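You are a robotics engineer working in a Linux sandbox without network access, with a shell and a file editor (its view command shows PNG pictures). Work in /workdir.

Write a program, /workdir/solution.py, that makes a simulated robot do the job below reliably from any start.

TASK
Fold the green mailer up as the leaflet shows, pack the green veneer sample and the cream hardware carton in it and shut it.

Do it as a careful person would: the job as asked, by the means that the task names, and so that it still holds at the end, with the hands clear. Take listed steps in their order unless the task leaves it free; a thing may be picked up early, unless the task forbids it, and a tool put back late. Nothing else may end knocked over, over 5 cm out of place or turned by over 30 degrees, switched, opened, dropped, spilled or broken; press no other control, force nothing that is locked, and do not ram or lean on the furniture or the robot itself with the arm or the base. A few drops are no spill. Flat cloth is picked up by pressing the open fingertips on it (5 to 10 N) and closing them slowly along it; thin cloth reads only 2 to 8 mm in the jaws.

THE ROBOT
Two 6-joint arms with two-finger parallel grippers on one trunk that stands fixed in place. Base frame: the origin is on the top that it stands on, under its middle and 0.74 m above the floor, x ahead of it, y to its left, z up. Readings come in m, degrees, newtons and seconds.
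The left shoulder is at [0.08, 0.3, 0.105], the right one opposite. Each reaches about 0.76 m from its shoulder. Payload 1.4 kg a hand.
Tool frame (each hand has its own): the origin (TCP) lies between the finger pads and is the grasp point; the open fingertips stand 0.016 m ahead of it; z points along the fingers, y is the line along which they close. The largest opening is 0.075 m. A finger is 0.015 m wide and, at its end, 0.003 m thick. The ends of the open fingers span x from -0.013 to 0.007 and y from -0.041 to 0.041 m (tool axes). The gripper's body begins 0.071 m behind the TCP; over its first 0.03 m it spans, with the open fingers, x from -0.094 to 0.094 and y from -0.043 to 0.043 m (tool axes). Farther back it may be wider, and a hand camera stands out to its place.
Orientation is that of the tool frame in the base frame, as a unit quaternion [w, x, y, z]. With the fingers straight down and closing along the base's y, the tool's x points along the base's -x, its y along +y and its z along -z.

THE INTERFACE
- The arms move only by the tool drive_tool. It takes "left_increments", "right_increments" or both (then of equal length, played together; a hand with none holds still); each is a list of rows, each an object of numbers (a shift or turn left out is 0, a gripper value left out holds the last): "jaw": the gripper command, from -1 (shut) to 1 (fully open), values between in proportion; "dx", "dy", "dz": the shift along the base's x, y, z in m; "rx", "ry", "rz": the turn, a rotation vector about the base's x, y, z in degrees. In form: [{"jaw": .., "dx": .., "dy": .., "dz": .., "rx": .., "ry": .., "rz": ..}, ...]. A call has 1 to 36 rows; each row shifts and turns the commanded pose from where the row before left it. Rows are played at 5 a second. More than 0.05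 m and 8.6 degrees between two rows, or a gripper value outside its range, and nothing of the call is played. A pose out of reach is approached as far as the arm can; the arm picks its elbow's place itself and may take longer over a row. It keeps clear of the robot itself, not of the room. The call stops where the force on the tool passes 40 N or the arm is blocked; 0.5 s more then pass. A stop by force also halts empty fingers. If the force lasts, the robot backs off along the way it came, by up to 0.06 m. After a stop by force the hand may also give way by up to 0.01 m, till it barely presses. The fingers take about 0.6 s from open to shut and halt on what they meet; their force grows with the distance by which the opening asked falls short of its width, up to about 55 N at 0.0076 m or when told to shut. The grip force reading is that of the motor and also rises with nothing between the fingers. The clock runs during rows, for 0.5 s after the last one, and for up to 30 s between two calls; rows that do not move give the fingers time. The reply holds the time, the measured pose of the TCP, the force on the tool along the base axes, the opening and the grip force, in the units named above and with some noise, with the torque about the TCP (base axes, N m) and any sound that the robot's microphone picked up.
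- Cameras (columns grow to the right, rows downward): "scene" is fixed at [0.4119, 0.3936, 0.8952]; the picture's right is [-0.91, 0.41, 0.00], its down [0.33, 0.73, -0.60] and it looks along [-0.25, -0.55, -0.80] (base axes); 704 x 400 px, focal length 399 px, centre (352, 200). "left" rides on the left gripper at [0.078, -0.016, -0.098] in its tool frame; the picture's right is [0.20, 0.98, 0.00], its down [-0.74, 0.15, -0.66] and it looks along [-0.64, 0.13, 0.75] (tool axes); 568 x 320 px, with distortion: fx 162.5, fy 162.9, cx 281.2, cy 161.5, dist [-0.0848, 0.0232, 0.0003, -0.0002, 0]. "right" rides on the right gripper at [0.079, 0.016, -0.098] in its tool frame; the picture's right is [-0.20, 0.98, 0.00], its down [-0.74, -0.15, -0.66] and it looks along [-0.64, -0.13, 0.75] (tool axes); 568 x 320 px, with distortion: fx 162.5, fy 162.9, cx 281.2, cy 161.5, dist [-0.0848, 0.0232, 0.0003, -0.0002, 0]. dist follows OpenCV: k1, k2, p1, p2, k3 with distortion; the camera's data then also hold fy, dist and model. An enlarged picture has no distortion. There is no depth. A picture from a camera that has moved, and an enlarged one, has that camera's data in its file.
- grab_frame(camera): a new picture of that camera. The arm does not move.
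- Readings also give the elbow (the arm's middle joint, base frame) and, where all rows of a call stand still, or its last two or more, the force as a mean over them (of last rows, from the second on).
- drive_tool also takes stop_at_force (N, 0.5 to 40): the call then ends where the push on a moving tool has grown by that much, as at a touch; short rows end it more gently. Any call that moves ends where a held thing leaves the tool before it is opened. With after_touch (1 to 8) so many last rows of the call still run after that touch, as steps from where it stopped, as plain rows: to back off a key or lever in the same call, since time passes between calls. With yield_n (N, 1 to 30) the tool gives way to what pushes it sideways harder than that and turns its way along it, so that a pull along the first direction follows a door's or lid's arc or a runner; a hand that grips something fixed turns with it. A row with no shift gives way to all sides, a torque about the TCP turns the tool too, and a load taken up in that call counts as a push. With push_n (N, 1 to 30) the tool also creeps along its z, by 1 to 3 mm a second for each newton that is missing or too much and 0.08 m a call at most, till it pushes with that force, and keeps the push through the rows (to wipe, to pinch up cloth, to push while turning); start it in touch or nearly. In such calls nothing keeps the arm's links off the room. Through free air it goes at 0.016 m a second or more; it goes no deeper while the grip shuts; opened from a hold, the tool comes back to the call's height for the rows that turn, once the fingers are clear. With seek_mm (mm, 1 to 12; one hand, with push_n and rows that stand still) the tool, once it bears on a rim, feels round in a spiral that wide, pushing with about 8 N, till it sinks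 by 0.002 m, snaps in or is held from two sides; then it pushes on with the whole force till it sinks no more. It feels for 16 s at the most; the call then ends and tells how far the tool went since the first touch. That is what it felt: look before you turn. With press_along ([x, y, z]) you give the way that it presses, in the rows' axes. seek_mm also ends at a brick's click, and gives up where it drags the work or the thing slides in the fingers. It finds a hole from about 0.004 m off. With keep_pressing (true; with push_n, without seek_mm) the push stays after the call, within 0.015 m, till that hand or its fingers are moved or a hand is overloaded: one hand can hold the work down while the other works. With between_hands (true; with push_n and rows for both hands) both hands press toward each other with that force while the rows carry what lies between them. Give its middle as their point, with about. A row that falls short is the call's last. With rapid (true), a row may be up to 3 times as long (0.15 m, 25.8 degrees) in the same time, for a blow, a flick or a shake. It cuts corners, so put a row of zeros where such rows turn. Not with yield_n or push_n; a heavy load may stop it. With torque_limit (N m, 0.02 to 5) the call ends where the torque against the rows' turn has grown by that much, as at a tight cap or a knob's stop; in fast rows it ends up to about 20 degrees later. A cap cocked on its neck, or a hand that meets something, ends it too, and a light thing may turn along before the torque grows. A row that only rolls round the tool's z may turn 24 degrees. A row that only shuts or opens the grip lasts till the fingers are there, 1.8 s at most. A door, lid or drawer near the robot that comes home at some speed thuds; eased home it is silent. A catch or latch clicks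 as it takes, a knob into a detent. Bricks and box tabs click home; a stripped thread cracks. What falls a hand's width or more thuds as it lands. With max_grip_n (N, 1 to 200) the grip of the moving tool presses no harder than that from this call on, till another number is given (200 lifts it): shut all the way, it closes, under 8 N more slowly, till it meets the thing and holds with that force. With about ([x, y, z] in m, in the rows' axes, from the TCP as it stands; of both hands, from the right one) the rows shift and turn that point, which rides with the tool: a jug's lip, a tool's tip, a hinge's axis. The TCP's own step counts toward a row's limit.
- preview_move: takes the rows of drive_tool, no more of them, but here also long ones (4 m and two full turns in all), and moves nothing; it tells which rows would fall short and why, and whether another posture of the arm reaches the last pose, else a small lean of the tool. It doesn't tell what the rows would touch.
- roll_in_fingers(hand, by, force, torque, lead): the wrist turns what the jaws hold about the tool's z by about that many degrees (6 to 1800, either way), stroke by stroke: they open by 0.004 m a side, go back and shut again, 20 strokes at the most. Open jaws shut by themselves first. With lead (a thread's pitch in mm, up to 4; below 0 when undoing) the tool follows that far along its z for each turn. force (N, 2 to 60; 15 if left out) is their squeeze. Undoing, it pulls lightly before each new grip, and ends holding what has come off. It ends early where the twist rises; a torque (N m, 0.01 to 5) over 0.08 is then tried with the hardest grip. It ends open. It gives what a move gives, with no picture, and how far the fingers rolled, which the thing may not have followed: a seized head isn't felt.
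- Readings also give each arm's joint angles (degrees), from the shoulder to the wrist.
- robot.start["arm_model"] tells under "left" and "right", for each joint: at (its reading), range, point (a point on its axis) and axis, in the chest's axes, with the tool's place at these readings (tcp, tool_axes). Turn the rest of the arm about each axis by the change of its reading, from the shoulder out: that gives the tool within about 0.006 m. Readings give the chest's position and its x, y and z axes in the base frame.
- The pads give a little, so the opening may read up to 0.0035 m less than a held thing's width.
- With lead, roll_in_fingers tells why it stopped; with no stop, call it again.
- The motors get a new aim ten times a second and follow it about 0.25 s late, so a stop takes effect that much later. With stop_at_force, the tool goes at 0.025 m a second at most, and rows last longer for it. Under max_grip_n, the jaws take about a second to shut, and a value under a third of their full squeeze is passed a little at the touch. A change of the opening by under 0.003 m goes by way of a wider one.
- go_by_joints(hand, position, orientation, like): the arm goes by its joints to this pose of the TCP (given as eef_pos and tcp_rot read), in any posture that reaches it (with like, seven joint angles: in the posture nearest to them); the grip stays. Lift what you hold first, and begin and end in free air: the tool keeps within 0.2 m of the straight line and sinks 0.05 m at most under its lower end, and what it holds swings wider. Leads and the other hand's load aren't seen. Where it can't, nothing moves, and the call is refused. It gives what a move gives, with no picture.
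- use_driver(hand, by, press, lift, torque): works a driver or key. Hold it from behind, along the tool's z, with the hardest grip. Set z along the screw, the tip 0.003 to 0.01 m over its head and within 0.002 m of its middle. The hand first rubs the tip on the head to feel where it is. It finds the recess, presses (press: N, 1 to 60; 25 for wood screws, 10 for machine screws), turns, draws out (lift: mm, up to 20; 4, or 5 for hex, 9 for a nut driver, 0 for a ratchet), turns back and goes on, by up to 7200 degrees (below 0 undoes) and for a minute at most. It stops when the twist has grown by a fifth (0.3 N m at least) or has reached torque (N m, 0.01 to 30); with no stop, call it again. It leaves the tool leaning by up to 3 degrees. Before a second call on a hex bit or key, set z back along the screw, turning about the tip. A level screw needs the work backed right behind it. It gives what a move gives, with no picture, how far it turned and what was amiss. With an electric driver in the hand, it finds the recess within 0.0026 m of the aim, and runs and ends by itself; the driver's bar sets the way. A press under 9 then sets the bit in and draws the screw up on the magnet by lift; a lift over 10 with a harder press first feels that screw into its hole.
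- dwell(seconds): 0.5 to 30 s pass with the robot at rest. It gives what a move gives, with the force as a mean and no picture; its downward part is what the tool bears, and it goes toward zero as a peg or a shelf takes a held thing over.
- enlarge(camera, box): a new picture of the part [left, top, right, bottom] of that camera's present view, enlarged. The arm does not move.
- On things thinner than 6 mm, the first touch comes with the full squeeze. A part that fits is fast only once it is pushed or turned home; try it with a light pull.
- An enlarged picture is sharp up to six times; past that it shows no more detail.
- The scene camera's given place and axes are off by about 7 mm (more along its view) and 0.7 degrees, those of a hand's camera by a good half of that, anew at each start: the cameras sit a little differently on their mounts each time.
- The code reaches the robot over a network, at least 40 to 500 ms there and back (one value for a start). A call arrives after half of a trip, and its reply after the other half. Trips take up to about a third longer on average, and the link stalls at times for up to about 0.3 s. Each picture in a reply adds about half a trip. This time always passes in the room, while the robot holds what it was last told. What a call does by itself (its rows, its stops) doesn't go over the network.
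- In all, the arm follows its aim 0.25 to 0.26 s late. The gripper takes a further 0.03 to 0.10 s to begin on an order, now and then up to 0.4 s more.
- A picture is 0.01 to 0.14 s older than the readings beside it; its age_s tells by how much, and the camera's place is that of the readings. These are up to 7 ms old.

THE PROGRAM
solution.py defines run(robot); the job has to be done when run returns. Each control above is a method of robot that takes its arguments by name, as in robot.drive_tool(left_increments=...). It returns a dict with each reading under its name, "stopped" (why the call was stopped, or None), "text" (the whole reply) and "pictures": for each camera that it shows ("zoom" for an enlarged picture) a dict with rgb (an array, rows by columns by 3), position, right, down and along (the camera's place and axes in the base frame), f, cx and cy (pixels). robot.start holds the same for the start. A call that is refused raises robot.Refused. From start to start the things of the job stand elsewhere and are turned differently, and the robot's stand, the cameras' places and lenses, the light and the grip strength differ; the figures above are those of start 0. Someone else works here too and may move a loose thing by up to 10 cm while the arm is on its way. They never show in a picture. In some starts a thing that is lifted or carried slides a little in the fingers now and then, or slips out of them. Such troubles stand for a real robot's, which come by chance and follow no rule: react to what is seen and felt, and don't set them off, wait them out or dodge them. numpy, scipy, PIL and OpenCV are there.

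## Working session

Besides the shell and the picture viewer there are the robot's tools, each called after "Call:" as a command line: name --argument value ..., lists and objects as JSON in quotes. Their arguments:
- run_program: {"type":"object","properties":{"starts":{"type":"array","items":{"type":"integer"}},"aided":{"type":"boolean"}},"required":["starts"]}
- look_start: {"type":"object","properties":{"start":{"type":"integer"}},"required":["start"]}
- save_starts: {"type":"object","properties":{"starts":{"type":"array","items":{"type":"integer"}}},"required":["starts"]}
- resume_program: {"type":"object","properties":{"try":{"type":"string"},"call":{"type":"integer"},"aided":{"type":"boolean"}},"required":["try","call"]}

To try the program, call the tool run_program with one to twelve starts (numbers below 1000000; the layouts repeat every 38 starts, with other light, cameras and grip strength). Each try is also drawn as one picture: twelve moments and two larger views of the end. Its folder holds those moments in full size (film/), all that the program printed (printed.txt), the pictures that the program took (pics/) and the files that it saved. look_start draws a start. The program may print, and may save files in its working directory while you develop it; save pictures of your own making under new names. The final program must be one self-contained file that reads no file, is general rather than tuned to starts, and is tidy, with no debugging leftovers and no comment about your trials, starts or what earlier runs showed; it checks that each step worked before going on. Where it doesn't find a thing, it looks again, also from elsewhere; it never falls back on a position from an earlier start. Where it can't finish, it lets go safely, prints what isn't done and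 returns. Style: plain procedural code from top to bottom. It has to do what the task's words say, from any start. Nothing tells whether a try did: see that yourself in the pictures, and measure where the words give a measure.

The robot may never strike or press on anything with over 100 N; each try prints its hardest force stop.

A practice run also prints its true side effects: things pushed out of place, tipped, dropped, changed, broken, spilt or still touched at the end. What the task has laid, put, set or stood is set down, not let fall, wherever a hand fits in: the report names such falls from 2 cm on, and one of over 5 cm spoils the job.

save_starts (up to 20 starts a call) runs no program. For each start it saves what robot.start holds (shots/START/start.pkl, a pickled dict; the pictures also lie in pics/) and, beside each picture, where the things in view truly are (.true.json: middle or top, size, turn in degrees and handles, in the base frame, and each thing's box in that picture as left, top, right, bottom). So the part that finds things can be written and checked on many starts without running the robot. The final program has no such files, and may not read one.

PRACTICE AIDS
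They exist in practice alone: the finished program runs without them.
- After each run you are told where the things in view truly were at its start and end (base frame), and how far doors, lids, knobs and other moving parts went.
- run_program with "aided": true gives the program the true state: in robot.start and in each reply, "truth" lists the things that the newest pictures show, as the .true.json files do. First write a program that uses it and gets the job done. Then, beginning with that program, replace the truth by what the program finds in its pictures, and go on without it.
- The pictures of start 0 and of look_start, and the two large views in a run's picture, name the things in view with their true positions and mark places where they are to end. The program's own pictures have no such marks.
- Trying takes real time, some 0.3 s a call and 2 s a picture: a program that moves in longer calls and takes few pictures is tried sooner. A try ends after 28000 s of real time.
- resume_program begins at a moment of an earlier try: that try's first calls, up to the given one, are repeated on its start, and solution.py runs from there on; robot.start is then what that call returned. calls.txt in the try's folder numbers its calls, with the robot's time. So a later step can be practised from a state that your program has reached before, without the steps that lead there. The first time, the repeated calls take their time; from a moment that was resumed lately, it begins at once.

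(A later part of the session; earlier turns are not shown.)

```bash
cd /workdir && cat src/5_folds* src/6_plan*
```

```text
# ---------------------------------------------------------------- the hands' paths, in the mailer's axes

def tipped(angle):
    """The axes of a tool whose jaws close along v, its fingers tipped by the angle toward the front wall's edge."""
    return tool_axes(-Y * sin(angle) - Z * cos(angle), X)


def pinch_path(wall, u):
    """One finger presses beside the front wall's hinge, the other nips its edge, and the hand tips over and back."""
    reach = 0.0608 * cos(wall)
    outer, wide = -np.sign(tipped(0)[1, 1]), min(OPEN, reach + 0.014)
    beside = np.array([u, -0.0615 - reach, 0])
    heel = beside + wide * Y + CARD * Z
    ways = [step(beside + 0.06 * Z, tipped(-6), wide, outer),
            step(beside + 0.008 * Z, tipped(-6), wide, outer, pace=0.02),
            step(beside, tipped(-6), wide, outer, -4 * Z, pace=0.004),
            step((beside + heel) / 2, tipped(-3.5), wide, 0, -16 * Z)]
    for share in (0.25, 0.5, 0.75, 1, 1):
        width = wide - share * 0.005
        way = step(heel - Y * width / 2 * (1 - 0.6 * share) - 0.001 * Z, tipped(share - 3.5), width, -0.6 * share * outer, -18 * Z)
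        ways.append(dict(way, width=wide - 0.016 * share))
    for angle, press in [(a, 18) for a in np.r_[0, np.linspace(4, 55, 8)]] + [(55, 6), (12, 5)]:
        way = step(heel + 0.003 * sin(angle) * Z, tipped(angle), wide - 0.005 - 0.003 * sin(angle), -outer, -press * Z, 0.016)
        ways.append(dict(way, width=wide - 0.022))
    return ways + [step(heel + 0.004 * Z, tipped(5), OPEN, -outer), step(heel + 0.07 * Z, tipped(0), OPEN, -outer)]


def overfold_path(wall, u):
    """The closing jaws stand the half raised front wall up, and the hand bends it on past upright."""
    hinge, inner, wide = np.array([u, -0.0565, CARD / 2]), np.sign(tipped(0)[1, 1]), min(OPEN, 0.0608 * cos(wall) + 0.018)
    heel = hinge + [0, 0.004, CARD / 2]
    ways = [step(heel + height * Z, tipped(0), wide, inner) for height in (0.07, 0.008)]
    ways += [step(heel, tipped(0), width, inner, -12 * Z, 0.005) for width in [wide] + [0.003] * 4]
    ways += [step(hinge - 0.009 * tipped(angle)[:, 2], tipped(angle), 0, 0, -4 * Z, 0.02) for angle in (0, 46, 46)]
    ways += [step(hinge + 0.011 * Z, tipped(-6), width, pace=0.02) for width in (0, 0.04, 0.04, 0.04)]
    return ways + [backed_off(ways[-1], 0.07)]


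def grip(u, v, heading, side, width=0):
    """The fingertips either side of the flat card at (u, v), pointing along the heading, the camera to one side."""
    along = rot(Z, heading)[:, 0]
    return step([u, v, CARD / 2], tool_axes(along, side * np.cross(Z, along)), width, pace=0.02)


def on_panel(way, name, **angles):
    return placed([way], *panel_frames(dict(FLAT, **angles))[name])[0]


def front_hold(hold, wall, lift=0, width=0, press=0):
    """The grip on the front wall. A hold is the hand, the side that it comes from and its fingers' heading."""
    _, side, heading = hold
    u = 0.04 if heading < 130 else 0.025
    way = backed_off(on_panel(grip(u, -0.08, heading, -1, width), 'front', front=wall), lift, Z)
    return mirrored([dict(way, force=-press * Z, at=(PANELS['front']['hinge'] + u * X - way['p']) @ way['R'])], side)[0]


def hold_path(hold, wall):
    astride = front_hold(hold, wall, width=0.04)
    return [backed_off(astride, 0.075), astride] + [front_hold(hold, wall)] * 3


def press_path(hold, far_forward):
    """Shut fingers come down on the bottom, from over the front wall; far forward, they leave room for the back wall to lean in."""
    u, v, heading, force = (0.06, -0.035, 110, 16) if far_forward else (0.03, 0.005, hold[2] - 10, 12)
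    R = on_panel(grip(0, 0, heading, 1 if far_forward and hold[2] != 125 else -1), 'front', front=68)['R']
    press = mirrored([step([u, v, CARD + 0.002], R, 0, 0, -force * Z, 0.01)], hold[1])[0]
    return [dict(backed_off(press, 0.09, Z), pace=0.03), dict(backed_off(press, 0.018, Z), pace=0.02), backed_off(press, 0.002, Z), press, press]


def wing_catch():
    """The open jaws come in from the side and take the + wing of the lifted blank, then sink with it."""
    catch = backed_off(on_panel(grip(0.105, 0.16, 197, 1, OPEN), 'wing+', **{'wing+': 28}), 0.038, Z)
    return [backed_off(catch, 0.065, X), catch, dict(catch, width=0),
            on_panel(grip(0.105, 0.17, 197, 1), 'wing+', back=18, **{'wing+': 25})]


def back_path():
    """With the + wing loose between the jaws, the hand raises the back wall and lets it come back half way."""
    R = grip(0, 0, 197, 1)['R']
    ways = [on_panel(step([0.1, 0.173, 0], R, 0.03, -np.sign(R[2, 1]), push * Z, 0.02), 'wing+', back=wall, **{'wing+': wing})
            for wall, wing, push in ((20, 25, 0), (45, 20, 1.5), (65, 14, 1.5), (84, 8, 1.5), (84, 8, 1.5), (62, 8, 0), (40, 8, 0))]
    return ways + [backed_off(ways[-1], 0.055)]


def back_push_path(wall):
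    """Shut fingers go under the tuck flap's + edge and push the half raised back wall past upright."""
    ways = [step([0.055, 0.0565 + 0.18 * cos(a), 0.18 * sin(a)], rot(X, 20) @ leaning(45, 0, 180), 0, 0,
                 (a > wall) * np.array([0, -sin(a), cos(a)]), 0.02) for a in np.r_[np.linspace(max(wall - 20, 6), 121, 6), 121, 95, 70, 46]]
    return [backed_off(ways[0], 0.06, X)] + ways + [backed_off(ways[-1], 0.06, X)]


def sweep(tips, first, last, force):
    """Shut fingers go behind a + flap and push it round through the tips (u, v, z, flap's angle), leaning as they go."""
    tips, first, last = np.array(tips, float), np.array(first), np.array(last)
    ways = [step(tip[:3] / 1000, leaning(*first + (last - first) * tip[3] / tips[-1, 3]), 0, 0,
                 force * (tip[3] > 0) * np.array([-sin(tip[3]), -np.sign(tips[0, 1]) * cos(tip[3]), 0]), 0.02) for tip in tips]
    return [backed_off(ways[0], 0.04)] + ways + [ways[-1], backed_off(ways[4], 0), backed_off(ways[3], 0.012, X), backed_off(ways[3], 0.06)]


def ear_path(wall):
    if wall == 'front':
        return sweep([(128, -79, 38, 0), (131, -65, 38, 0), (131, -47, 38, 30), (121, -30, 38, 60), (103, -21, 38, 90),
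                      (87, -20, 38, 120)], (17, 9, 7), (38, -17, -3), 1.5)
    return sweep([(128, 98, 16, 0), (131, 82, 16, 0), (132, 58, 24, 30), (124, 40, 30, 60), (103, 31, 35, 90),
                  (82, 32, 36, 120)], (41, 6, -112), (56, -22, -129), 1.5)


def wing_path():
    """A stroke at the + wing's edge breaks its crease; a second one brings it round, and the jaws nip it flat on the lid."""
    def tip(u, v, z, push=(0, 0, 0), width=0):
        return step(np.array([u, v, z]) / 1000, leaning(50, 22 * (z <= 120), 0), width / 1000, 1, push, 0.02)
    first = [tip(150, 84, 120), tip(128, 78, 110), tip(128, 54, 110)] + [tip(119, 20, 110, (-1.5, -3, 0))] * 2
    second = [tip(155, 35, 120), tip(140, 84, 120), tip(117, 80, 116), tip(114, 35, 116, (-1.3, -2.7, 0)), tip(101, 22, 124, (-2.7, -1.3, 0))]
    nip = [tip(102, 24, 128, -2 * X, 54), tip(80, 26, 130, -3 * X, 52), tip(63, 33, 132, -2 * X, 42)] + [tip(65, 56, 132)] * 3
    return first + second + nip + [tip(65, 40, 132, width=34), tip(130, 40, 132, width=34)]


def ear_hold(wall, ear, width=0, press=0):
    """The grip on the back wall's + ear."""
    way = on_panel(grip(0.124, 0.09, -147, 1, width), 'back ear+', **{'back': wall, 'back ear+': ear})
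    return dict(way, force=-press * Z, at=(PANELS['back']['hinge'] + 0.09 * X - way['p']) @ way['R'])


def under_flap(tip, lean, push=(0, 0, 0)):
    return step(np.array(tip) / 1000, leaning(lean, 0, -175), 0, 0, push, 0.02)


def span(first, second, lean, push=(0, 0, 0), pace=0.015):
    """The fingertips at two points (in mm), the first one pushing, with the hand leant away from its camera."""
    first, second = np.array([first, second]) / 1000
    y = unit(first - second)
    return step(first, rot(y, lean) @ tool_axes(y * y[2] - Z, np.cross(Z, y)), np.linalg.norm(first - second), 1, push, pace)


def flap_path():
    """The fingers go under the + side flap of the lifted blank and push it past upright."""
    return [under_flap(*numbers) for numbers in (
        ((245, -32, 70), 35), ((242, -32, 20), 35), ((202, -32, 20), 37), ((190, -25, 42), 45), ((163, -15, 68), 48, (-0.7, 0, 0.7)),
        ((134, -8, 82), 45, (-1.2, 0, 0.5)), ((107, -8, 72), 45, (-1.5, 0, 0)), ((80, -8, 58), 45, (-2, 0, 0)),
        ((80, -8, 58), 45, (-2, 0, 0)), ((150, -8, 58), 45), ((205, -8, 90), 45))]


def roll_path(first, flap):
    """One finger rolls the + inner wall over the ears, then the jaws slide down the double wall and squeeze it.

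    On the first side, the other finger keeps the front wall upright meanwhile and then swings round the corner.
    """
    low = np.clip(126 * sin(flap) - 36, 20, 58)
    under = np.array([(max(195, 125 + 126 * cos(flap)), -15, low), (185, -15, max(low, 47)), (163, -15, 68), (134, -11, 82)])
    pushes = [(0, 0, 0), (0, 0, 0), (-0.7, 0, 0.7), (-1.2, 0, 0.5)]
    if first:
        ways = [under_flap(tip, 45, push) for tip, push in zip(under, pushes)] + [span(*numbers) for numbers in (
            ((107, -6, 88), (112, -72, 60), 38, (-2, 0, 0)), ((81, -6, 84), (86, -62, 52), 33, (-2, 0, -4)),
            ((72, -6, 72), (82, -61, 44), 28, (-1.5, 0, -4.5)), ((71, -6, 59), (84, -61, 37), 22, (-1.5, 0, -4.5)),
            ((71, -12, 58), (100, -68, 36), 16, (-1.5, 0, -4.5)), ((71, -20, 58), (120, -52, 32), -5, (-1.5, 0, -4.5)))]
    else:
        ways = [span(tip, tip + (1, 0, -1), -15, push) for tip, push in zip(under, pushes)] + [span(*numbers) for numbers in (
            ((107, -14, 88), (140, -14, 60), -20, (-2, 0, 0)), ((81, -14, 84), (118, -14, 58), -20, (-2, 0, -4)),
            ((72, -14, 72), (109, -14, 49), -20, (-1.5, 0, -4.5)))]
    return ways + [span(*numbers) for numbers in (
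        ((71, -24, 57), (103, -24, 37), -20, (-1, 0, -4.5)), ((69, -24, 45), (101, -24, 32), -20, (0, 0, -4)),
        ((71, -18, 28), (102, -18, 22), -18, (0, 0, -3)), ((72, -12, 14), (102, -12, 11), -15, (0, 0, -3)),
        ((72, -12, 14), (101, -12, 11), -15))] + [
        step([0.095, -0.012, 0.011], leaning(2, -15, -90), width, pace=0.012) for width in (0, 0, 0, 0.03, 0.03)] + [
        step([0.098, -0.033, 0.088], leaning(2, -15, -90), 0.03)]


def seat_path():
    """The jaws right the front wall and slide down it, till a finger's side presses the + double wall home."""
    def astride(wall, height, width, press=0):
        way = on_panel(grip(0.038, -0.055 - height, 145, -1, width), 'front', front=wall)
        return dict(way, force=-press * Z, at=([0.08, -0.05, 0.06] - way['p']) @ way['R'])
    return [backed_off(astride(86, 0.048, 0.03), 0.06), astride(86, 0.048, 0.03)] + [astride(86, 0.046, 0.004)] * 2 + [
        astride(95, 0.046, 0.004), astride(95, 0.044, 0.004, 5)] + [astride(95, 0.037, 0.004, 22)] * 3 + [
        astride(88, 0.042, 0.03), astride(88, 0.05, 0.03), backed_off(astride(88, 0.055, 0.03), 0.04)]


def in_front(v, z, lean, push_v=0, push_z=0, out=35):
    """Shut fingers on the mailer's middle line (mm), leant out to the + side and by lean toward the lid."""
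    axes = rot(X, -lean) @ leaning(out + max(0, z - 120) / 5, 0, 0)
    return step(np.array([5, v, z]) / 1000, axes, 0, 0, (0, push_v, push_z), 0.015)


def lid_path():
    """The fingers go behind the straight tuck flap and stroke the lid down, which keeps the mailer from tipping."""
    ways = [in_front(100, 235, 0), in_front(95, 218, 0)] + [
        in_front(58 - r * sin(a) + 5 * cos(a), 62.5 + r * cos(a) + 5 * sin(a), -a / 6, sin(a) - cos(a), -sin(a) - cos(a))
        for a, r in ((0, 154), (15, 143), (30, 133), (45, 126), (60, 122), (75, 120), (90, 120))]
    return [dict(way, alone=True) for way in ways[:-1]] + ways[-1:]


def backer(push=0):
    return step([0, 0.062, 0.042], leaning(35, 20, 0), 0, 0, -push * Y, 0.015)


def on_tuck(lid, tuck, lever, push, along=0):
    """The fingertips on the tuck flap, that far from its hinge (mm), pushing square to it and along it."""
    a, b = lid + 90, lid + tuck + 90
    v = 56.5 + 109.5 * cos(a) + lever * cos(b) + 4.5 * sin(b)
    z = 62.5 + 109.5 * sin(a) + lever * sin(b) - 4.5 * cos(b)
    return in_front(v, z, -10 - tuck / 7, -push * sin(b) - along * cos(b), push * cos(b) - along * sin(b), 18)


def crease_path():
    """The fingers bend the tuck flap over the front wall, slip round its edge and push that up and in."""
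    return [on_tuck(88, 0, 44, 2, 1), on_tuck(88, 20, 44, 4.5, 1.5), on_tuck(88, 45, 45, 4.7)] + [
        in_front(v, z, -6, push, 0, 18) for v, z, push in (
            (-92, 10, 3.3), (-84, 12, 4.7), (-74, 32, 4.7), (-68, 62, 4.2), (-60, 76, 4), (-48, 78, 4), (-40, 78, 4),
            (-75, 78, 0), (-105, 85, 0))]


def tuck_path(lid, tuck):
    """The fingers push the creased tuck flap in over the front wall and take it down."""
    return [backed_off(on_tuck(lid, tuck, 38, 0), 0.025, unit(Z - Y))] + [on_tuck(*numbers) for numbers in (
        (lid, tuck, 38, 0), (lid + 4, 80, 38, 1.5), (56, 95, 38, 2.5), (55, 106, 38, 3.3), (56, 114, 38, 4), (61, 114, 38, 4), (68, 110, 38, 3.5, -1))]


def shut_path():
    return [in_front(*numbers, out=18) for numbers in ((-72, 72, -25), (-70, 125, -20), (-34, 125, -15), (-38, 95, -15, 0, -4),
                                                       (-42, 64, -15, 0, -8), (-42, 66, -15), (-42, 120, -15))]


# ---------------------------------------------------------------- choosing where the mailer should lie

HOLDS = list(product(SIDE, (1, -1), (125, 100, 135)))
PLACES = lattice(np.arange(0.12, 0.53, 0.015), np.arange(-0.42, 0.43, 0.015), range(-198, 20, 6))


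def wrapped(change):
    """A change of pose, with its turn taken the short way round."""
    return change - 360 * np.round(change / 360 * Z)


def room_at(hand, ways, poses, room=30.0, other=None):
    """For each pose of the ways, the arm's least room on them: in degrees at a joint or in millimetres round the arm."""
    room, turns = np.zeros(len(poses)) + room, rot(Z, poses[:, 2])
    for exact, way in product((False, True), ways):
        live = np.flatnonzero(room > 0)
        if not len(live):
            break
        p, R = turns[live] @ way['p'] + poses[live] * [1, 1, 0], turns[live] @ way['R']
        if exact:
            q = true_inverse(hand, p, R)
            room[live] = np.min([room[live], joint_room(q), joint_room(pressing(hand, q, way['at'], turns[live] @ way['force'])),
                                 1000 * arm_room(hand, q, way['width'], other=other)], 0)
        else:
            room[live[joint_room(inverse(hand, p, R)) < -3]] = 0
    return room


def mailer_room(poses):
    """For each pose, how far (mm) the mailer keeps from the things round it and its bottom from the table's edge."""
    rim = rim_points(panel_frames(lying_at(0 * Z, STATE['box'])))[::6]
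    points = with_radii(put(rim, poses), [0.012] * len(rim))
    feet = [[*foot_of(hand)[:2], z, 0.055] for hand in SIDE for z in (0.03, 0.1)]
    return 1000 * np.min([leaflet_distance(points[..., :3]).min(-1) - 0.012, ball_gap(points, item_balls()),
                          ball_gap(points[..., rim[:, 2] > 0.015, :], np.vstack([POST[:8], feet])),
                          on_table(put(np.array([[0, 0.06, 0], [0, -0.04, 0]]), poses)).min(-1) + 0.005], 0)


def gap_between(hand, ways, other_ways, poses, shape):
    """For each pose, the least gap (mm) between the two arms on their ways, and between their links and the mailer."""
    turns, middles, arms = rot(Z, poses[:, 2])[:, None], poses[:, None] * [1, 1, 0], []
    for arm, path in ((hand, ways), (OTHER[hand], other_ways))[:1 + bool(other_ways)]:
        p, R = (np.array([way[key] for way in path if 'alone' not in way]) for key in 'pR')
        arms.append(arm_balls(arm, true_inverse(arm, put(p, poses), turns @ R), 0))
    links = np.concatenate(arms, 1)[:, :, 20:]
    card = card_distance(panel_frames(lying_at(0 * Z, shape)), (links[..., :3] - middles[:, None]) @ turns, NAMES[:5]) - links[..., 3]
    apart = ball_gap(*(balls.reshape(len(poses), -1, 4) for balls in arms)) if other_ways else 1
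    return 1000 * np.minimum(apart - 0.008, card.min((1, 2)) + 0.01)


def best_of(places, jobs, helps, angles):
    """The job (hand, side, ways), the other hand's hold and the mailer's pose that leave the arms the most room, and that room.

    helps(hold, side) gives the ways of the other hand; the angles are those of panels that the job takes out of the arms' way.
    """
    change = wrapped(places - box_pose())
    poses = box_pose() + np.vstack([0 * Z, change])
    effort = np.r_[-1.5, 12 * np.hypot(*change.T[:2]) + 0.02 * abs(change[:, 2])]
    best, choice = -99, None
    for hand, side, ways in jobs:
        room = room_at(hand, ways, poses, 13)
        room[room > 0] = np.minimum(room[room > 0], 2 * mailer_room(poses[room > 0]))
        for hold in (hold for hold in HOLDS if hold[0] != hand):
            other_ways = helps(hold, side)
            both = room_at(hold[0], hold_path(hold, easy_wall())[:3:2] + other_ways, poses, room)
            toll = effort + (hold != STATE['hold']) + 2 * (hold[1] == side) + 1.5 * (hold[2] != 125) + 999 * (both <= 0)
            for batch in np.array_split(np.argsort(toll - both)[:400], min(20, len(poses))):
                if both[batch[0]] - toll[batch[0]] > best:
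                    least = np.minimum(both[batch], gap_between(hand, ways, other_ways, poses[batch], dict(STATE['box'], **angles)))
                    scores = least - toll[batch] - 999 * (least <= 0)
                    if scores.max() > best:
                        best, choice = scores.max(), ((hand, side, ways), hold, poses[batch[scores.argmax()]], least[scores.argmax()])
    return choice


def best_place(jobs, helps, **angles):
    """Like best_of, first among the places nearby and then ever farther."""
    away = np.linalg.norm(wrapped(PLACES - box_pose()) * [1, 1, 0.002], axis=1)
    for places, enough in ((PLACES[away < 0.07], 10), (PLACES[::5], 10), (PLACES, 0)):
        choice = best_of(places, jobs, helps, angles)
        if choice and choice[3] > enough:
            return choice
    raise Trouble('there is no place where both hands reach the mailer')


def hold_room(poses):
    """For each of the mailer's poses and each hold, the arm's room while the other arm rests."""
    resting = {hand: arm_balls(hand, STATE['rest'][hand], OPEN) for hand in SIDE}
    return np.stack([room_at(hold[0], hold_path(hold, easy_wall())[:3:2], poses, other=resting[OTHER[hold[0]]]) for hold in HOLDS], -1)


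def easy_wall():
    """The angle at which the front wall is held while the mailer is moved."""
    return np.clip(STATE['box']['front'] + 5, 68, 88)


def next_stroke(goal, last_hold):
    """The hold for the next stroke on the mailer's way to the goal, the number of poses that it lasts, and the whole way."""
    start, rng = box_pose(), np.random.default_rng(0)
    change = wrapped(goal - start)
    least, choice = 50, None
    for count, enough in ((1, 2.5), (100, 4.5), (500, 50)):
        changes = change - np.outer(np.arange(count) % 2, Z) * 360 * np.sign(change[2]) * (abs(change[2]) > 100)
        corners = start + np.linspace(0, 1, 4)[:, None, None] * changes
        corners[1:3, 1:] += (rng.normal(size=(count - 1, 3)) + rng.normal(size=(2, count - 1, 3))) * [0.035, 0.05, 15]
        length = (np.linalg.norm(np.diff(corners, axis=0) * [1, 1, 0.004], axis=2)).sum(0)
        steps = int(np.median(length) / 0.075) + 1
        tracks = np.concatenate([np.linspace(a, b, steps, endpoint=False) for a, b in zip(corners, corners[1:])] + [corners[3:]])
        clear = mailer_room(tracks)
        free = (clear >= min(0, clear[0, 0]) - 1).all(0)
        if not free.any():
            continue
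        tracks, length = tracks[:, free], length[free]
        room = hold_room(tracks.reshape(-1, 3))
        toll = np.where(room > 0, np.exp(-abs(room) / 3), 99).reshape(len(tracks), -1, len(HOLDS))
        to_go, swaps = toll[-1] + [last_hold not in (None, hold) for hold in HOLDS], []
        for here in toll[-2::-1]:
            stay = here + to_go
            to_go = np.minimum(stay, 1 + 3 * here + (stay + 2 * here).min(1, keepdims=True))
            swaps.insert(0, to_go < stay)
        cost = stay + length[:, None] + [hold != STATE['hold'] for hold in HOLDS]
        track, k = np.unravel_index(cost.argmin(), cost.shape)
        if cost.min() < least:
            least, choice = cost.min(), (HOLDS[k], ([swap[track, k] for swap in swaps[1:]] + [True]).index(True) + 2, tracks[:, track])
        if least < enough:
            return choice
    raise Trouble('there is no way to slide the mailer to where it is needed')
```

```bash
cd /workdir && cat src/7_look* src/8_steps* 
```

```text
# ---------------------------------------------------------------- looking

def choose_rest(hand):
    """A posture with the hand high and out of the way."""
    q = lattice((-25, -55, -85, 0), (-35, -20, -50, 0), [105], [75], [90], [0])
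    STATE['rest'][hand] = q[np.minimum(arm_room(hand, q, OPEN), 0.05).argmax()]


def rest(hand):
    if abs(STATE['command'][hand] - STATE['rest'][hand]).max() > 3:
        travel(hand, way_at(hand, STATE['rest'][hand]))


def viewpoints(hand, target, farthest=0.45, steepest=60):
    """Some postures in free air from which the hand's camera sees the target past the fingers."""
    distance, heading, tilt, roll, aside = STATE['chance'].uniform([farthest / 2 + 0.01, 0, 0, 0, -30], [farthest, 360, steepest, 360, 30], (6000, 5)).T
    sight = rot(Z, heading) @ rot(Y, tilt) @ rot(Z, roll) @ tool_axes(-Z, X)
    R = sight @ rot(X, aside) @ rot(Y, 14)
    q = true_inverse(hand, target - distance[:, None] * sight[:, :, 2] - R @ STATE['mount'][hand][0], R)
    q = q[joint_room(q) > 8][:600]
    return q[arm_room(hand, q, OPEN, STATE['box'], arm_balls(OTHER[hand], joints(OTHER[hand]), OPEN)) > 0.025][:80]


def imagined(hand, q):
    """The hand's camera as it would be in the posture."""
    balls = np.vstack([POST, arm_balls(hand, q, OPEN), arm_balls(OTHER[hand], joints(OTHER[hand]), OPEN)])
    return hand_camera(dict(STATE['camera'][hand], q=q, robot=balls))


def insight(cam, free):
    """How much a picture from the camera would tell about the free values."""
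    frames = panel_frames(STATE['box'])
    outline = outline_in_view(frames, cam)
    J = np.hstack(edge_motion(frames, cam, list(free), *outline)) * np.r_[list(free.values()), cam['sigma']] / slack(cam, outline[1])[:, None]
    return -np.log(np.diag(np.linalg.inv(0.05 * J.T @ J + np.eye(J.shape[1])))[:len(free)] + 0.002).sum()


def go_to_best(hand, q, scores):
    for i in np.argsort(scores)[::-1][:6]:
        if route(hand, q[i], OPEN):
            return travel(hand, way_at(hand, q[i]))
    raise Trouble('the %s hand finds no place to look from' % hand)


def mailer_views(hand):
    return viewpoints(hand, put(np.array([[0, 0.01, 0.05 * sin(STATE['box']['back'])]]), box_pose())[0])


def close_up():
    """The scene camera's enlarged picture of the mailer, in a list that is empty where it is out of view."""
    cam = dict(STATE['camera']['scene'], p=STATE['scene'][0], R=STATE['scene'][1])
    uv, size = project(cam, rim_points(panel_frames(STATE['box']))), cam['rgb'].shape[1::-1]
    low, high = np.clip([uv.min(0) - 22, uv.max(0) + 22], 0, size).astype(int).tolist()
    if min(np.subtract(high, low)) < 30:
        return []
    return [view_of('scene', STATE['robot'].enlarge(camera='scene', box=low + high)['pictures']['zoom'])]


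def measure(cams, unsure=()):
    """Fit the mailer to the pictures; the unsure panels may stand at any angle. Gives how well the pictures agree."""
    free = dict({name: 8 if name in unsure else 2 for name in NAMES[1:] if abs(STATE['box'][name]) > 3 or name in unsure + ('lid',)},
                x=0.006, y=0.006, yaw=2.5)
    before, best = STATE['box'], -1
    for names, far in ((unsure, False), (unsure + POSE, False), (unsure + POSE, True), (tuple(free), False)):
        box, fitted, _ = fit_box(match_green(before, cams, names, far), cams, free, (10, 6, 4, 3, 3))
        if agreement(fitted) > best:
            STATE['box'], best = box, agreement(fitted)
        if best > 0.7 and names != unsure:
            break
    return best


def look(*unsure, hand=None):
    """Measure the mailer with a free hand's camera; where the picture does not agree, look again from elsewhere."""
    hand = OTHER[STATE['hold'][0]] if STATE['hold'] else hand or nearer_hand(box_pose())
    free, cams, before = dict(dict.fromkeys(unsure, 15), x=0.006, y=0.006, yaw=2.5), [], STATE['box']
    for enough in (0.68, 0.62, 0.5):
        q = mailer_views(hand)
        away = abs(q - STATE['command'][hand]).max(1, initial=0)
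        go_to_best(hand, q, [insight(imagined(hand, posture), free) for posture in q] + np.minimum(away, 90) / (15 if cams else -60))
        cams = [snap(hand)] + cams + close_up() * (not cams)
        STATE['box'] = before
        if measure(cams, unsure) > enough:
            return
    raise Trouble('the mailer does not look as expected')


def nearer_hand(place):
    return 'left' if place[1] > 0 else 'right'


def calibrate(hand, count):
    """Look at the mailer from several postures, to find it and the arm's errors."""
    for _ in range(count):
        used = [cam['q'] for cam, *_ in STATE['sightings'] if cam['name'] == hand]
        q = mailer_views(hand)
        sight = np.array([len(outline_in_view(panel_frames(STATE['box']), imagined(hand, posture))[0]) for posture in q])
        novelty = np.min([np.linalg.norm((q - old) * [1, 1, 1, 1, 1, 0.5], axis=1) for old in used], 0) if used else 1
        go_to_best(hand, q, sight * novelty)
        cam = dict(snap(hand), sigma=[0.01] * 3 + [4] * 3)
        box = match_green(STATE['box'], [cam], POSE)
        box, (fitted,), doubt = fit_box(box, [cam], dict(front=4 if box['front'] > 3 else 0.1, back=0.1))
        if agreement([fitted]) > 0.5:
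            R, t = panel_frames(box)['base']
            STATE['sightings'].append((cam, len(STATE['places']) - 1, (fitted['p'] - t) @ R, R.T @ fitted['R'], doubt[2:, 2:]))
            STATE['places'] = list(solve_errors(STATE['sightings'], STATE['places']))
            STATE['box'] = lying_at(STATE['places'][-1], box)


def find_mailer():
    """Find the blank and the leaflet, then set the arms' and the scene camera's errors right."""
    STATE['camera'] = {name: view_of(name, picture) for name, picture in STATE['robot'].start['pictures'].items()}
    blanks, leaflets = [], []
    for turn in range(2):
        cam = snap('scene') if turn else STATE['camera']['scene']
        blanks.append(find_blank(cam))
        seen, score = max(blanks, key=lambda found: found[1])
        leaflets.append(find_leaflet(cam, seen))
        STATE.update(box=lying_at(seen, FLAT), leaflet=max(leaflets, key=lambda found: found[1])[0], places=[seen])
        for hand in SIDE:
            choose_rest(hand)
            rest(hand)
    if score < 0.25:
        raise Trouble('the mailer is not in view')
    close = close_up()
    for hand in (nearer_hand(seen), OTHER[nearer_hand(seen)]):
        calibrate(hand, 5)
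        rest(hand)
    R, t = panel_frames(match_green(lying_at(seen, FLAT), close, POSE))['base']
    turn = rot(Z, STATE['box']['yaw']) @ R.T
    p = box_pose() * [1, 1, 0] + turn @ (cam['p'] - t)
    fitted = fit_box(STATE['box'], [dict(close[0], p=p, R=turn @ cam['R'], pivot=p, sigma=[0.007] * 3 + [0.7] * 3)], {})[1][0]
    STATE['scene'] = fitted['p'], fitted['R']
    STATE['leaflet'] = max((find_leaflet(dict(view, p=fitted['p'], R=fitted['R']), box_pose()) for view in (cam, STATE['camera']['scene'])),
                           key=lambda found: found[1])[0]


def in_sight(cam, points):
    """Which points on the table the camera sees well."""
    uv, ray = project(cam, points), points - cam['p']
    sharp = cam['fx'] * -ray[:, 2] / (ray * ray).sum(1) > 220
    within = (ray @ cam['R'][:, 2] > 0.05) & (uv > 12).all(1) & (uv < np.subtract(cam['rgb'].shape[1::-1], 12)).all(1)
    return sharp & within & ~hidden_by(cam['robot'], cam['p'], points) & (panel_hits(panel_frames(STATE['box']), cam['p'], points) > 1).all(0)


def locate(name, hand=None):
    """Look for the item, first where it was last seen, till two pictures agree on where it lies."""
    release()
    spots = lattice(np.arange(-0.3, 0.8, 0.02), np.arange(-0.9, 0.9, 0.02), [0.016])
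    reach = np.min([np.linalg.norm(spots - foot_of(arm), axis=1) for arm in SIDE], 0)
    spots = spots[(on_table(spots) > -0.05) & (leaflet_distance(spots) > 0.01) & (reach < 0.76) & (reach > 0.08)
                  & (card_distance(panel_frames(STATE['box']), spots) > 0.025)]
    unseen = spots[(on_table(spots) > 0) & (from_leaflet(spots)[1] < 0.05)]
    guess = STATE['items'].get(name, STATE['last seen'].get(name))
    near = box_pose() + rot(Z, STATE['leaflet'][2]) @ [0.38 if name == 'hardware carton' else -0.38, 0.06, 0] if guess is None else guess
    for _ in range(16):
        if guess is None and not len(unseen):
            break
        target = unseen[np.linalg.norm(unseen[:, :2] - near[:2], axis=1).argmin()] if guess is None else guess * [1, 1, 0]
        eye = hand if hand and guess is not None else nearer_hand(target)
        q = viewpoints(eye, target) if guess is None else viewpoints(eye, target, 0.33, 55)
        wanted = unseen if guess is None else put(lattice(np.linspace(-0.09, 0.09, 7), np.linspace(-0.06, 0.06, 5), [0.016]), guess)
        unseen = unseen[np.linalg.norm(unseen - target, axis=1) > 0.05]
        try:
            go_to_best(eye, q, [in_sight(imagined(eye, posture), wanted).sum() for posture in q])
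        except Trouble:
            guess = None
            continue
        cam = snap(eye)
        unseen = unseen[~in_sight(cam, unseen)]
        found = find_item(cam, name, spots[in_sight(cam, spots)])
        if found is not None and guess is not None and np.hypot(*(found - guess)[:2]) < 0.012 and abs(sin(found[2] - guess[2])) < 0.15:
            STATE['items'][name] = STATE['last seen'][name] = np.r_[found[:2], found[2] + 180 * round((guess[2] - found[2]) / 180)]
            return
        guess = found
    raise Trouble('the %s is not to be found' % name)


def lies_in_mailer(name, hand, top):
    """Look into the mailer: does it show the item's colour at that height, teal for the veneer and cream for the carton?"""
    points = put(lattice(np.linspace(-0.035, 0.035, 8), np.linspace(-0.015, 0.015, 4), [top]), box_pose())
    q = viewpoints(hand, points.mean(0), 0.36, 50)
    go_to_best(hand, q, [in_sight(imagined(hand, posture), points).sum() - abs(posture - joints(hand)).max() / 40 for posture in q])
    cam = snap(hand)
    colours = sample(cam['rgb'], project(cam, points[None]))[0, in_sight(cam, points)]
    card = cam['rgb'][greenness(cam['rgb']) > 0.12]
    if not len(colours) or not len(card):
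        return False
    bluer = colours[:, 2] > colours[:, 1] * (np.median(card[:, 2] / card[:, 1]) + 0.07)
    return np.mean(bluer if name == 'veneer sample' else greenness(colours) < 0.05) > 0.4


# ---------------------------------------------------------------- holding and sliding the mailer

def held(wall, **options):
    """The holding hand's waypoint, for the pose at which it has the mailer."""
    return at_pose([front_hold(STATE['hold'], wall, **options)], STATE['held at'])[0]


def hold_wall(wall, **options):
    move(STATE['hold'][0], [held(wall, **options)], rest=1)
    STATE['box']['front'] = wall


def release(kept_upright=False):
    """Let go of the front wall; it springs back unless something keeps it upright."""
    if STATE['hold']:
        wall = 87 if kept_upright or STATE['locked'] else min(68, STATE['box']['front'])
        hold = STATE['hold']
        STATE.update(hold=None, grips={})
        STATE['box']['front'] = wall if wall > 80 else min(60, wall)
        away, astride, shut = at_pose(hold_path(hold, wall)[:3], STATE['held at'])
        move(hold[0], [shut, astride, astride, away])


def take_hold(hold):
    if hold != STATE['hold']:
        if STATE['hold']:
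            release()
            rest(OTHER[hold[0]])
            look('front', hand=hold[0])
        rest(OTHER[hold[0]])
        visit(hold[0], on_box(hold_path(hold, easy_wall())), rest=1, max_grip_n=200)
        if not 0.001 < opening(hold[0]) < 0.005:
            raise Trouble('the front wall is not in the jaws')
        STATE.update({'hold': hold, 'held at': box_pose(), 'grips': {hold[0]: 0.0008}})
        STATE['box']['front'] = easy_wall()


def bring(goal, last_hold=None):
    """Slide the mailer to the goal by its front wall, changing the hold where an arm runs out of room."""
    for _ in range(9):
        if (abs(wrapped(goal - box_pose())) < [0.008, 0.008, 3]).all():
            return
        hold, count, poses = next_stroke(goal, last_hold)
        wall = easy_wall()
        take_hold(hold)
        rest(OTHER[hold[0]])
        lag = STATE['held at'] - box_pose()
        move(hold[0], [held(wall)] + [at_pose([front_hold(hold, wall)], pose + lag)[0] for pose in poses[1:count]], rest=1)
        STATE.update({'held at': poses[count - 1] + lag, 'box': dict(lying_at(poses[count - 1], STATE['box']), front=wall)})
        look()
    raise Trouble('the mailer does not come to where it is needed')


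def arrange(jobs, helps, **angles):
    """Lay the mailer where one of the jobs can be done, and give that job and the hold for it."""
    job, hold, goal = best_place(jobs, helps, **angles)[:3]
    bring(goal, hold)
    return (*job, hold)


def side_of(name):
    return 1 if name[-1] == '+' else -1


def expect(side, **angles):
    """Note the angles that the panels on that side should now have."""
    STATE['box'].update({name.replace('_', ' ') + ('+' if side > 0 else '-'): angle for name, angle in angles.items()})


def jobs_for(ways, sides=(1, -1)):
    """The ways for the + side as jobs on the given sides, each for the hand that faces that side while the lid is away."""
    return [(hand, -SIDE[hand], mirrored(ways, -SIDE[hand])) for hand in SIDE if -SIDE[hand] in sides]


def drag(goal):
    """Press on the flat blank's middle and slide it to the goal."""
    poses = np.linspace(box_pose(), goal, 6)
    options = [(hand, step([0, 0.045, CARD], leaning(0, 0, turn), 0, force=-8 * Z, pace=0.02)) for hand in SIDE for turn in range(0, 360, 30)]
    rooms = [room_at(hand, [press, backed_off(press, 0.04)], poses).min() for hand, press in options]
    if max(rooms) <= 0:
        raise Trouble('no hand can slide the blank')
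    hand, press = options[np.argmax(rooms)]
    first, last = at_pose([press], poses[0]) + at_pose([press], goal)
    rest(OTHER[hand])
    visit(hand, [backed_off(first, 0.04), backed_off(first, 0.008), dict(first, pace=0.004), last, backed_off(last, 0), backed_off(last, 0.04)])
    STATE['box'] = lying_at(goal, STATE['box'])
    look(hand=hand)


# ---------------------------------------------------------------- the folds

def raise_front_wall(name):
    wall = STATE['box'][name]
    path = pinch_path(wall, 0.03) if wall < 35 else overfold_path(wall, 0.03)
    options = [(hand, mirrored(path, side)) for hand in SIDE for side in (1, -1)]
    shifts = lattice(*[np.arange(-12, 13) * 0.02 if wall < 5 else [0]] * 2, [0])
    poses = box_pose() + shifts
    clear = np.minimum(np.where(shifts.any(1), mailer_room(poses), 10), hold_room(poses).max(1) - 3)
    rooms = np.array([room_at(hand, ways, poses, np.minimum(clear, 10)) for hand, ways in options])
    k, i = np.unravel_index(np.where(rooms > 0, rooms - 3 * shifts.any(1) - 10 * np.linalg.norm(shifts, axis=1), -99).argmax(), rooms.shape)
    hand, ways = options[k]
    if rooms[k, i] <= 0:
        raise Trouble('no hand reaches the front wall')
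    if shifts[i].any():
        return drag(poses[i])
    if hand != STATE['worker']:
        STATE['worker'] = hand
        rest(OTHER[hand])
        look(hand=hand)
    ways = on_box(ways)
    if wall < 35:
        visit(hand, ways, max_grip_n=22)
    else:
        visit(hand, ways[:5], max_grip_n=22)
        move(hand, ways[5:], max_grip_n=200)
    STATE['box'][name] = wall + 20 if wall < 35 else 65


def raise_back_wall(name):
    """One hand lifts the blank so that the other can take a wing; then it presses the bottom down while the other folds."""
    hand, side, ways, hold = arrange(jobs_for(wing_catch() + back_path()), back_wall_help)
    take_hold(hold)
    beside, astride, shut, low = on_box(ways[:4])
    travel(hand, beside)
    for lift in (0.12, 0.145, 0.095, 0.17):
        move(hold[0], [held(52, lift=lift)], rest=3)
        move(hand, [astride, shut], rest=2, max_grip_n=200)
        if opening(hand) > 0.001:
            break
        move(hand, [astride, beside])
    else:
        return hold_wall(68)
    move_hands({hand: [low], hold[0]: [held(68)]})
    STATE['box'].update({'front': 68, name: 18})
    expect(side, wing=22)
    release()
    press = on_box(press_path(hold, False))
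    move(hold[0], [backed_off(STATE['way'][hold[0]], 0.02, Z)] * 2 + press[:1] * 3 + press)
    move(hand, on_box(ways[4:]))
    move(hold[0], press[2::-1])
    STATE['box'][name] = 27
    STATE['worker'] = hand


def overfold_back_wall(name):
    hand, _, ways, hold = arrange(jobs_for(back_push_path(STATE['box'][name])), lambda hold, side: press_path(hold, True), back=114)
    release()
    press = on_box(press_path(hold, True))
    travel(hand, on_box(ways)[0])
    visit(hold[0], press)
    move(hand, on_box(ways[1:]))
    move(hold[0], press[2::-1])
    STATE['box'][name] = 52


def back_wall_help(hold, side):
    return [front_hold(hold, 52, 0.13)] + press_path(hold, False)


def fold_ear(name):
    hand, _, ways, hold = arrange(jobs_for(ear_path(name.split()[0]), [side_of(name)]), lambda hold, side: [front_hold(hold, 90, press=12)])
    take_hold(hold)
    hold_wall(90, press=12)
    visit(hand, on_box(ways))
    STATE['box'][name] = 60


def raise_flap(name):
    """One hand lifts the blank so that the other gets under the side flap."""
    hand, _, ways, hold = arrange(jobs_for(flap_path(), [side_of(name)]),
                                  lambda hold, side: [front_hold(hold, 70, 0.075), front_hold(hold, 54, press=8)])
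    take_hold(hold)
    ways = on_box(ways)
    visit(hand, ways[:2])
    hold_wall(70, lift=0.075)
    move(hand, ways[2:3])
    move_hands({hand: ways[3:4] * 3, hold[0]: [held(60, lift=0.025), held(54), held(54, press=8)]})
    move(hand, ways[4:])
    STATE['box'].update({'front': 55, name: 52})


def roll_first_wall(name):
    """While the rolling hand keeps the front wall upright, the other changes over to a back ear and rights the back wall."""
    def ear_ways(side):
        wall, ear = STATE['box']['back'], STATE['box']['back ear-' if side > 0 else 'back ear+'] + 3
        astride, loose = ear_hold(wall, ear, 0.03), ear_hold(86, 85, 0.016)
        return mirrored([backed_off(astride, 0.06), astride] + [ear_hold(wall, ear)] * 3 + [
            ear_hold(wall + 3, 85, press=8), ear_hold(89, 85, press=10), loose, loose, backed_off(loose, 0.06)], -side)
    hand, side, ways, hold = arrange(jobs_for(roll_path(True, STATE['box'][name] - 5) + seat_path(), [side_of(name)]),
                                     lambda hold, side: hold_path(hold, 86)[:3:2] + ear_ways(side))
    take_hold(hold)
    hold_wall(68, press=8)
    visit(hand, on_box(ways[:4]), max_grip_n=200)
    hold_wall(89, press=10)
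    move(hand, on_box(ways[4:5]))
    release(kept_upright=True)
    expect(side, outer=90, top=35, inner=15, front_ear=90, back_ear=95)
    expect(-side, outer=35, front_ear=82)
    look(hand=hold[0])
    ear = on_box(ear_ways(side))
    visit(hold[0], ear[:5], rest=1, max_grip_n=200)
    if opening(hold[0]) < 0.001:
        raise Trouble('the back ear is not in the jaws')
    move(hold[0], ear[5:7], rest=1)
    STATE['box']['back'] = 88
    expect(-side, outer=32, back_ear=82)
    lock_wall(name, hand, on_box(ways[5:-len(seat_path())]))
    move(hold[0], ear[7:])


def roll_second_wall(name):
    hand, _, ways, hold = arrange(jobs_for(roll_path(False, STATE['box'][name]) + seat_path(), [side_of(name)]), lambda hold, side: [front_hold(hold, 88, press=10)])
    take_hold(hold)
    hold_wall(88, press=10)
    travel(hand, on_box(ways)[0])
    lock_wall(name, hand, on_box(ways[1:-len(seat_path())]))


def lock_wall(name, hand, ways):
    """Roll the inner wall down along the ways and press it home; its tabs click into their slots."""
    STATE['clicks'] = 0
    move(hand, ways[:-3], max_grip_n=200)
    if not 0.006 < opening(hand) < 0.014:
        raise Trouble('the side wall has not rolled over')
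    move(hand, ways[-3:])
    expect(side_of(name), outer=90, top=90, inner=90, front_ear=90, back_ear=90)
    for _ in range(3):
        if STATE['clicks'] < 2:
            visit(hand, on_box(mirrored(seat_path(), side_of(name))))
    if STATE['clicks']:
        STATE['locked'].append(name)


def fold_wing(name):
    hand, _, ways, hold = arrange(jobs_for(wing_path(), [side_of(name)]), lambda hold, side: [front_hold(hold, 88, press=10)])
    take_hold(hold)
    hold_wall(88, press=10)
    visit(hand, on_box(ways[:-2]), max_grip_n=200)
    STATE['box'][name] = 91 if 0.004 < opening(hand) < 0.01 else 60
    move(hand, on_box(ways[-2:]))


def shut_lid(name):
    """One hand lays the lid over, creases the tuck flap and tucks it in, while the other backs the mailer."""
    def backing(hold, side):
        return mirrored([backed_off(backer(), 0.06, unit(Y + 3 * Z)), backer()], -side)
    path = [way for way in crease_path() + tuck_path(52, 66) + shut_path() for _ in range(3)]
    hand, side, _, hold = arrange(jobs_for(lid_path() + path[::3]), backing, lid=88)
    release()
    look(hand=hand)
    rest(hold[0])
    visit(hand, on_box(mirrored(lid_path(), side)))
    STATE['box'][name] = 88
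    look(hand=hold[0])
    visit(hold[0], on_box(backing(hold, side)))
    move(hand, [backed_off(STATE['way'][hand], 0.01, Z)] + on_box(mirrored([backed_off(crease_path()[0], 0.015, Z)], side)))
    move_hands({hand: on_box(mirrored(path, side)), hold[0]: on_box(mirrored([backer(way['force'][1]) for way in path], -side))})
    move(hold[0], on_box(backing(hold, side)[:1]))
    STATE['box']['tuck'] = 90
```

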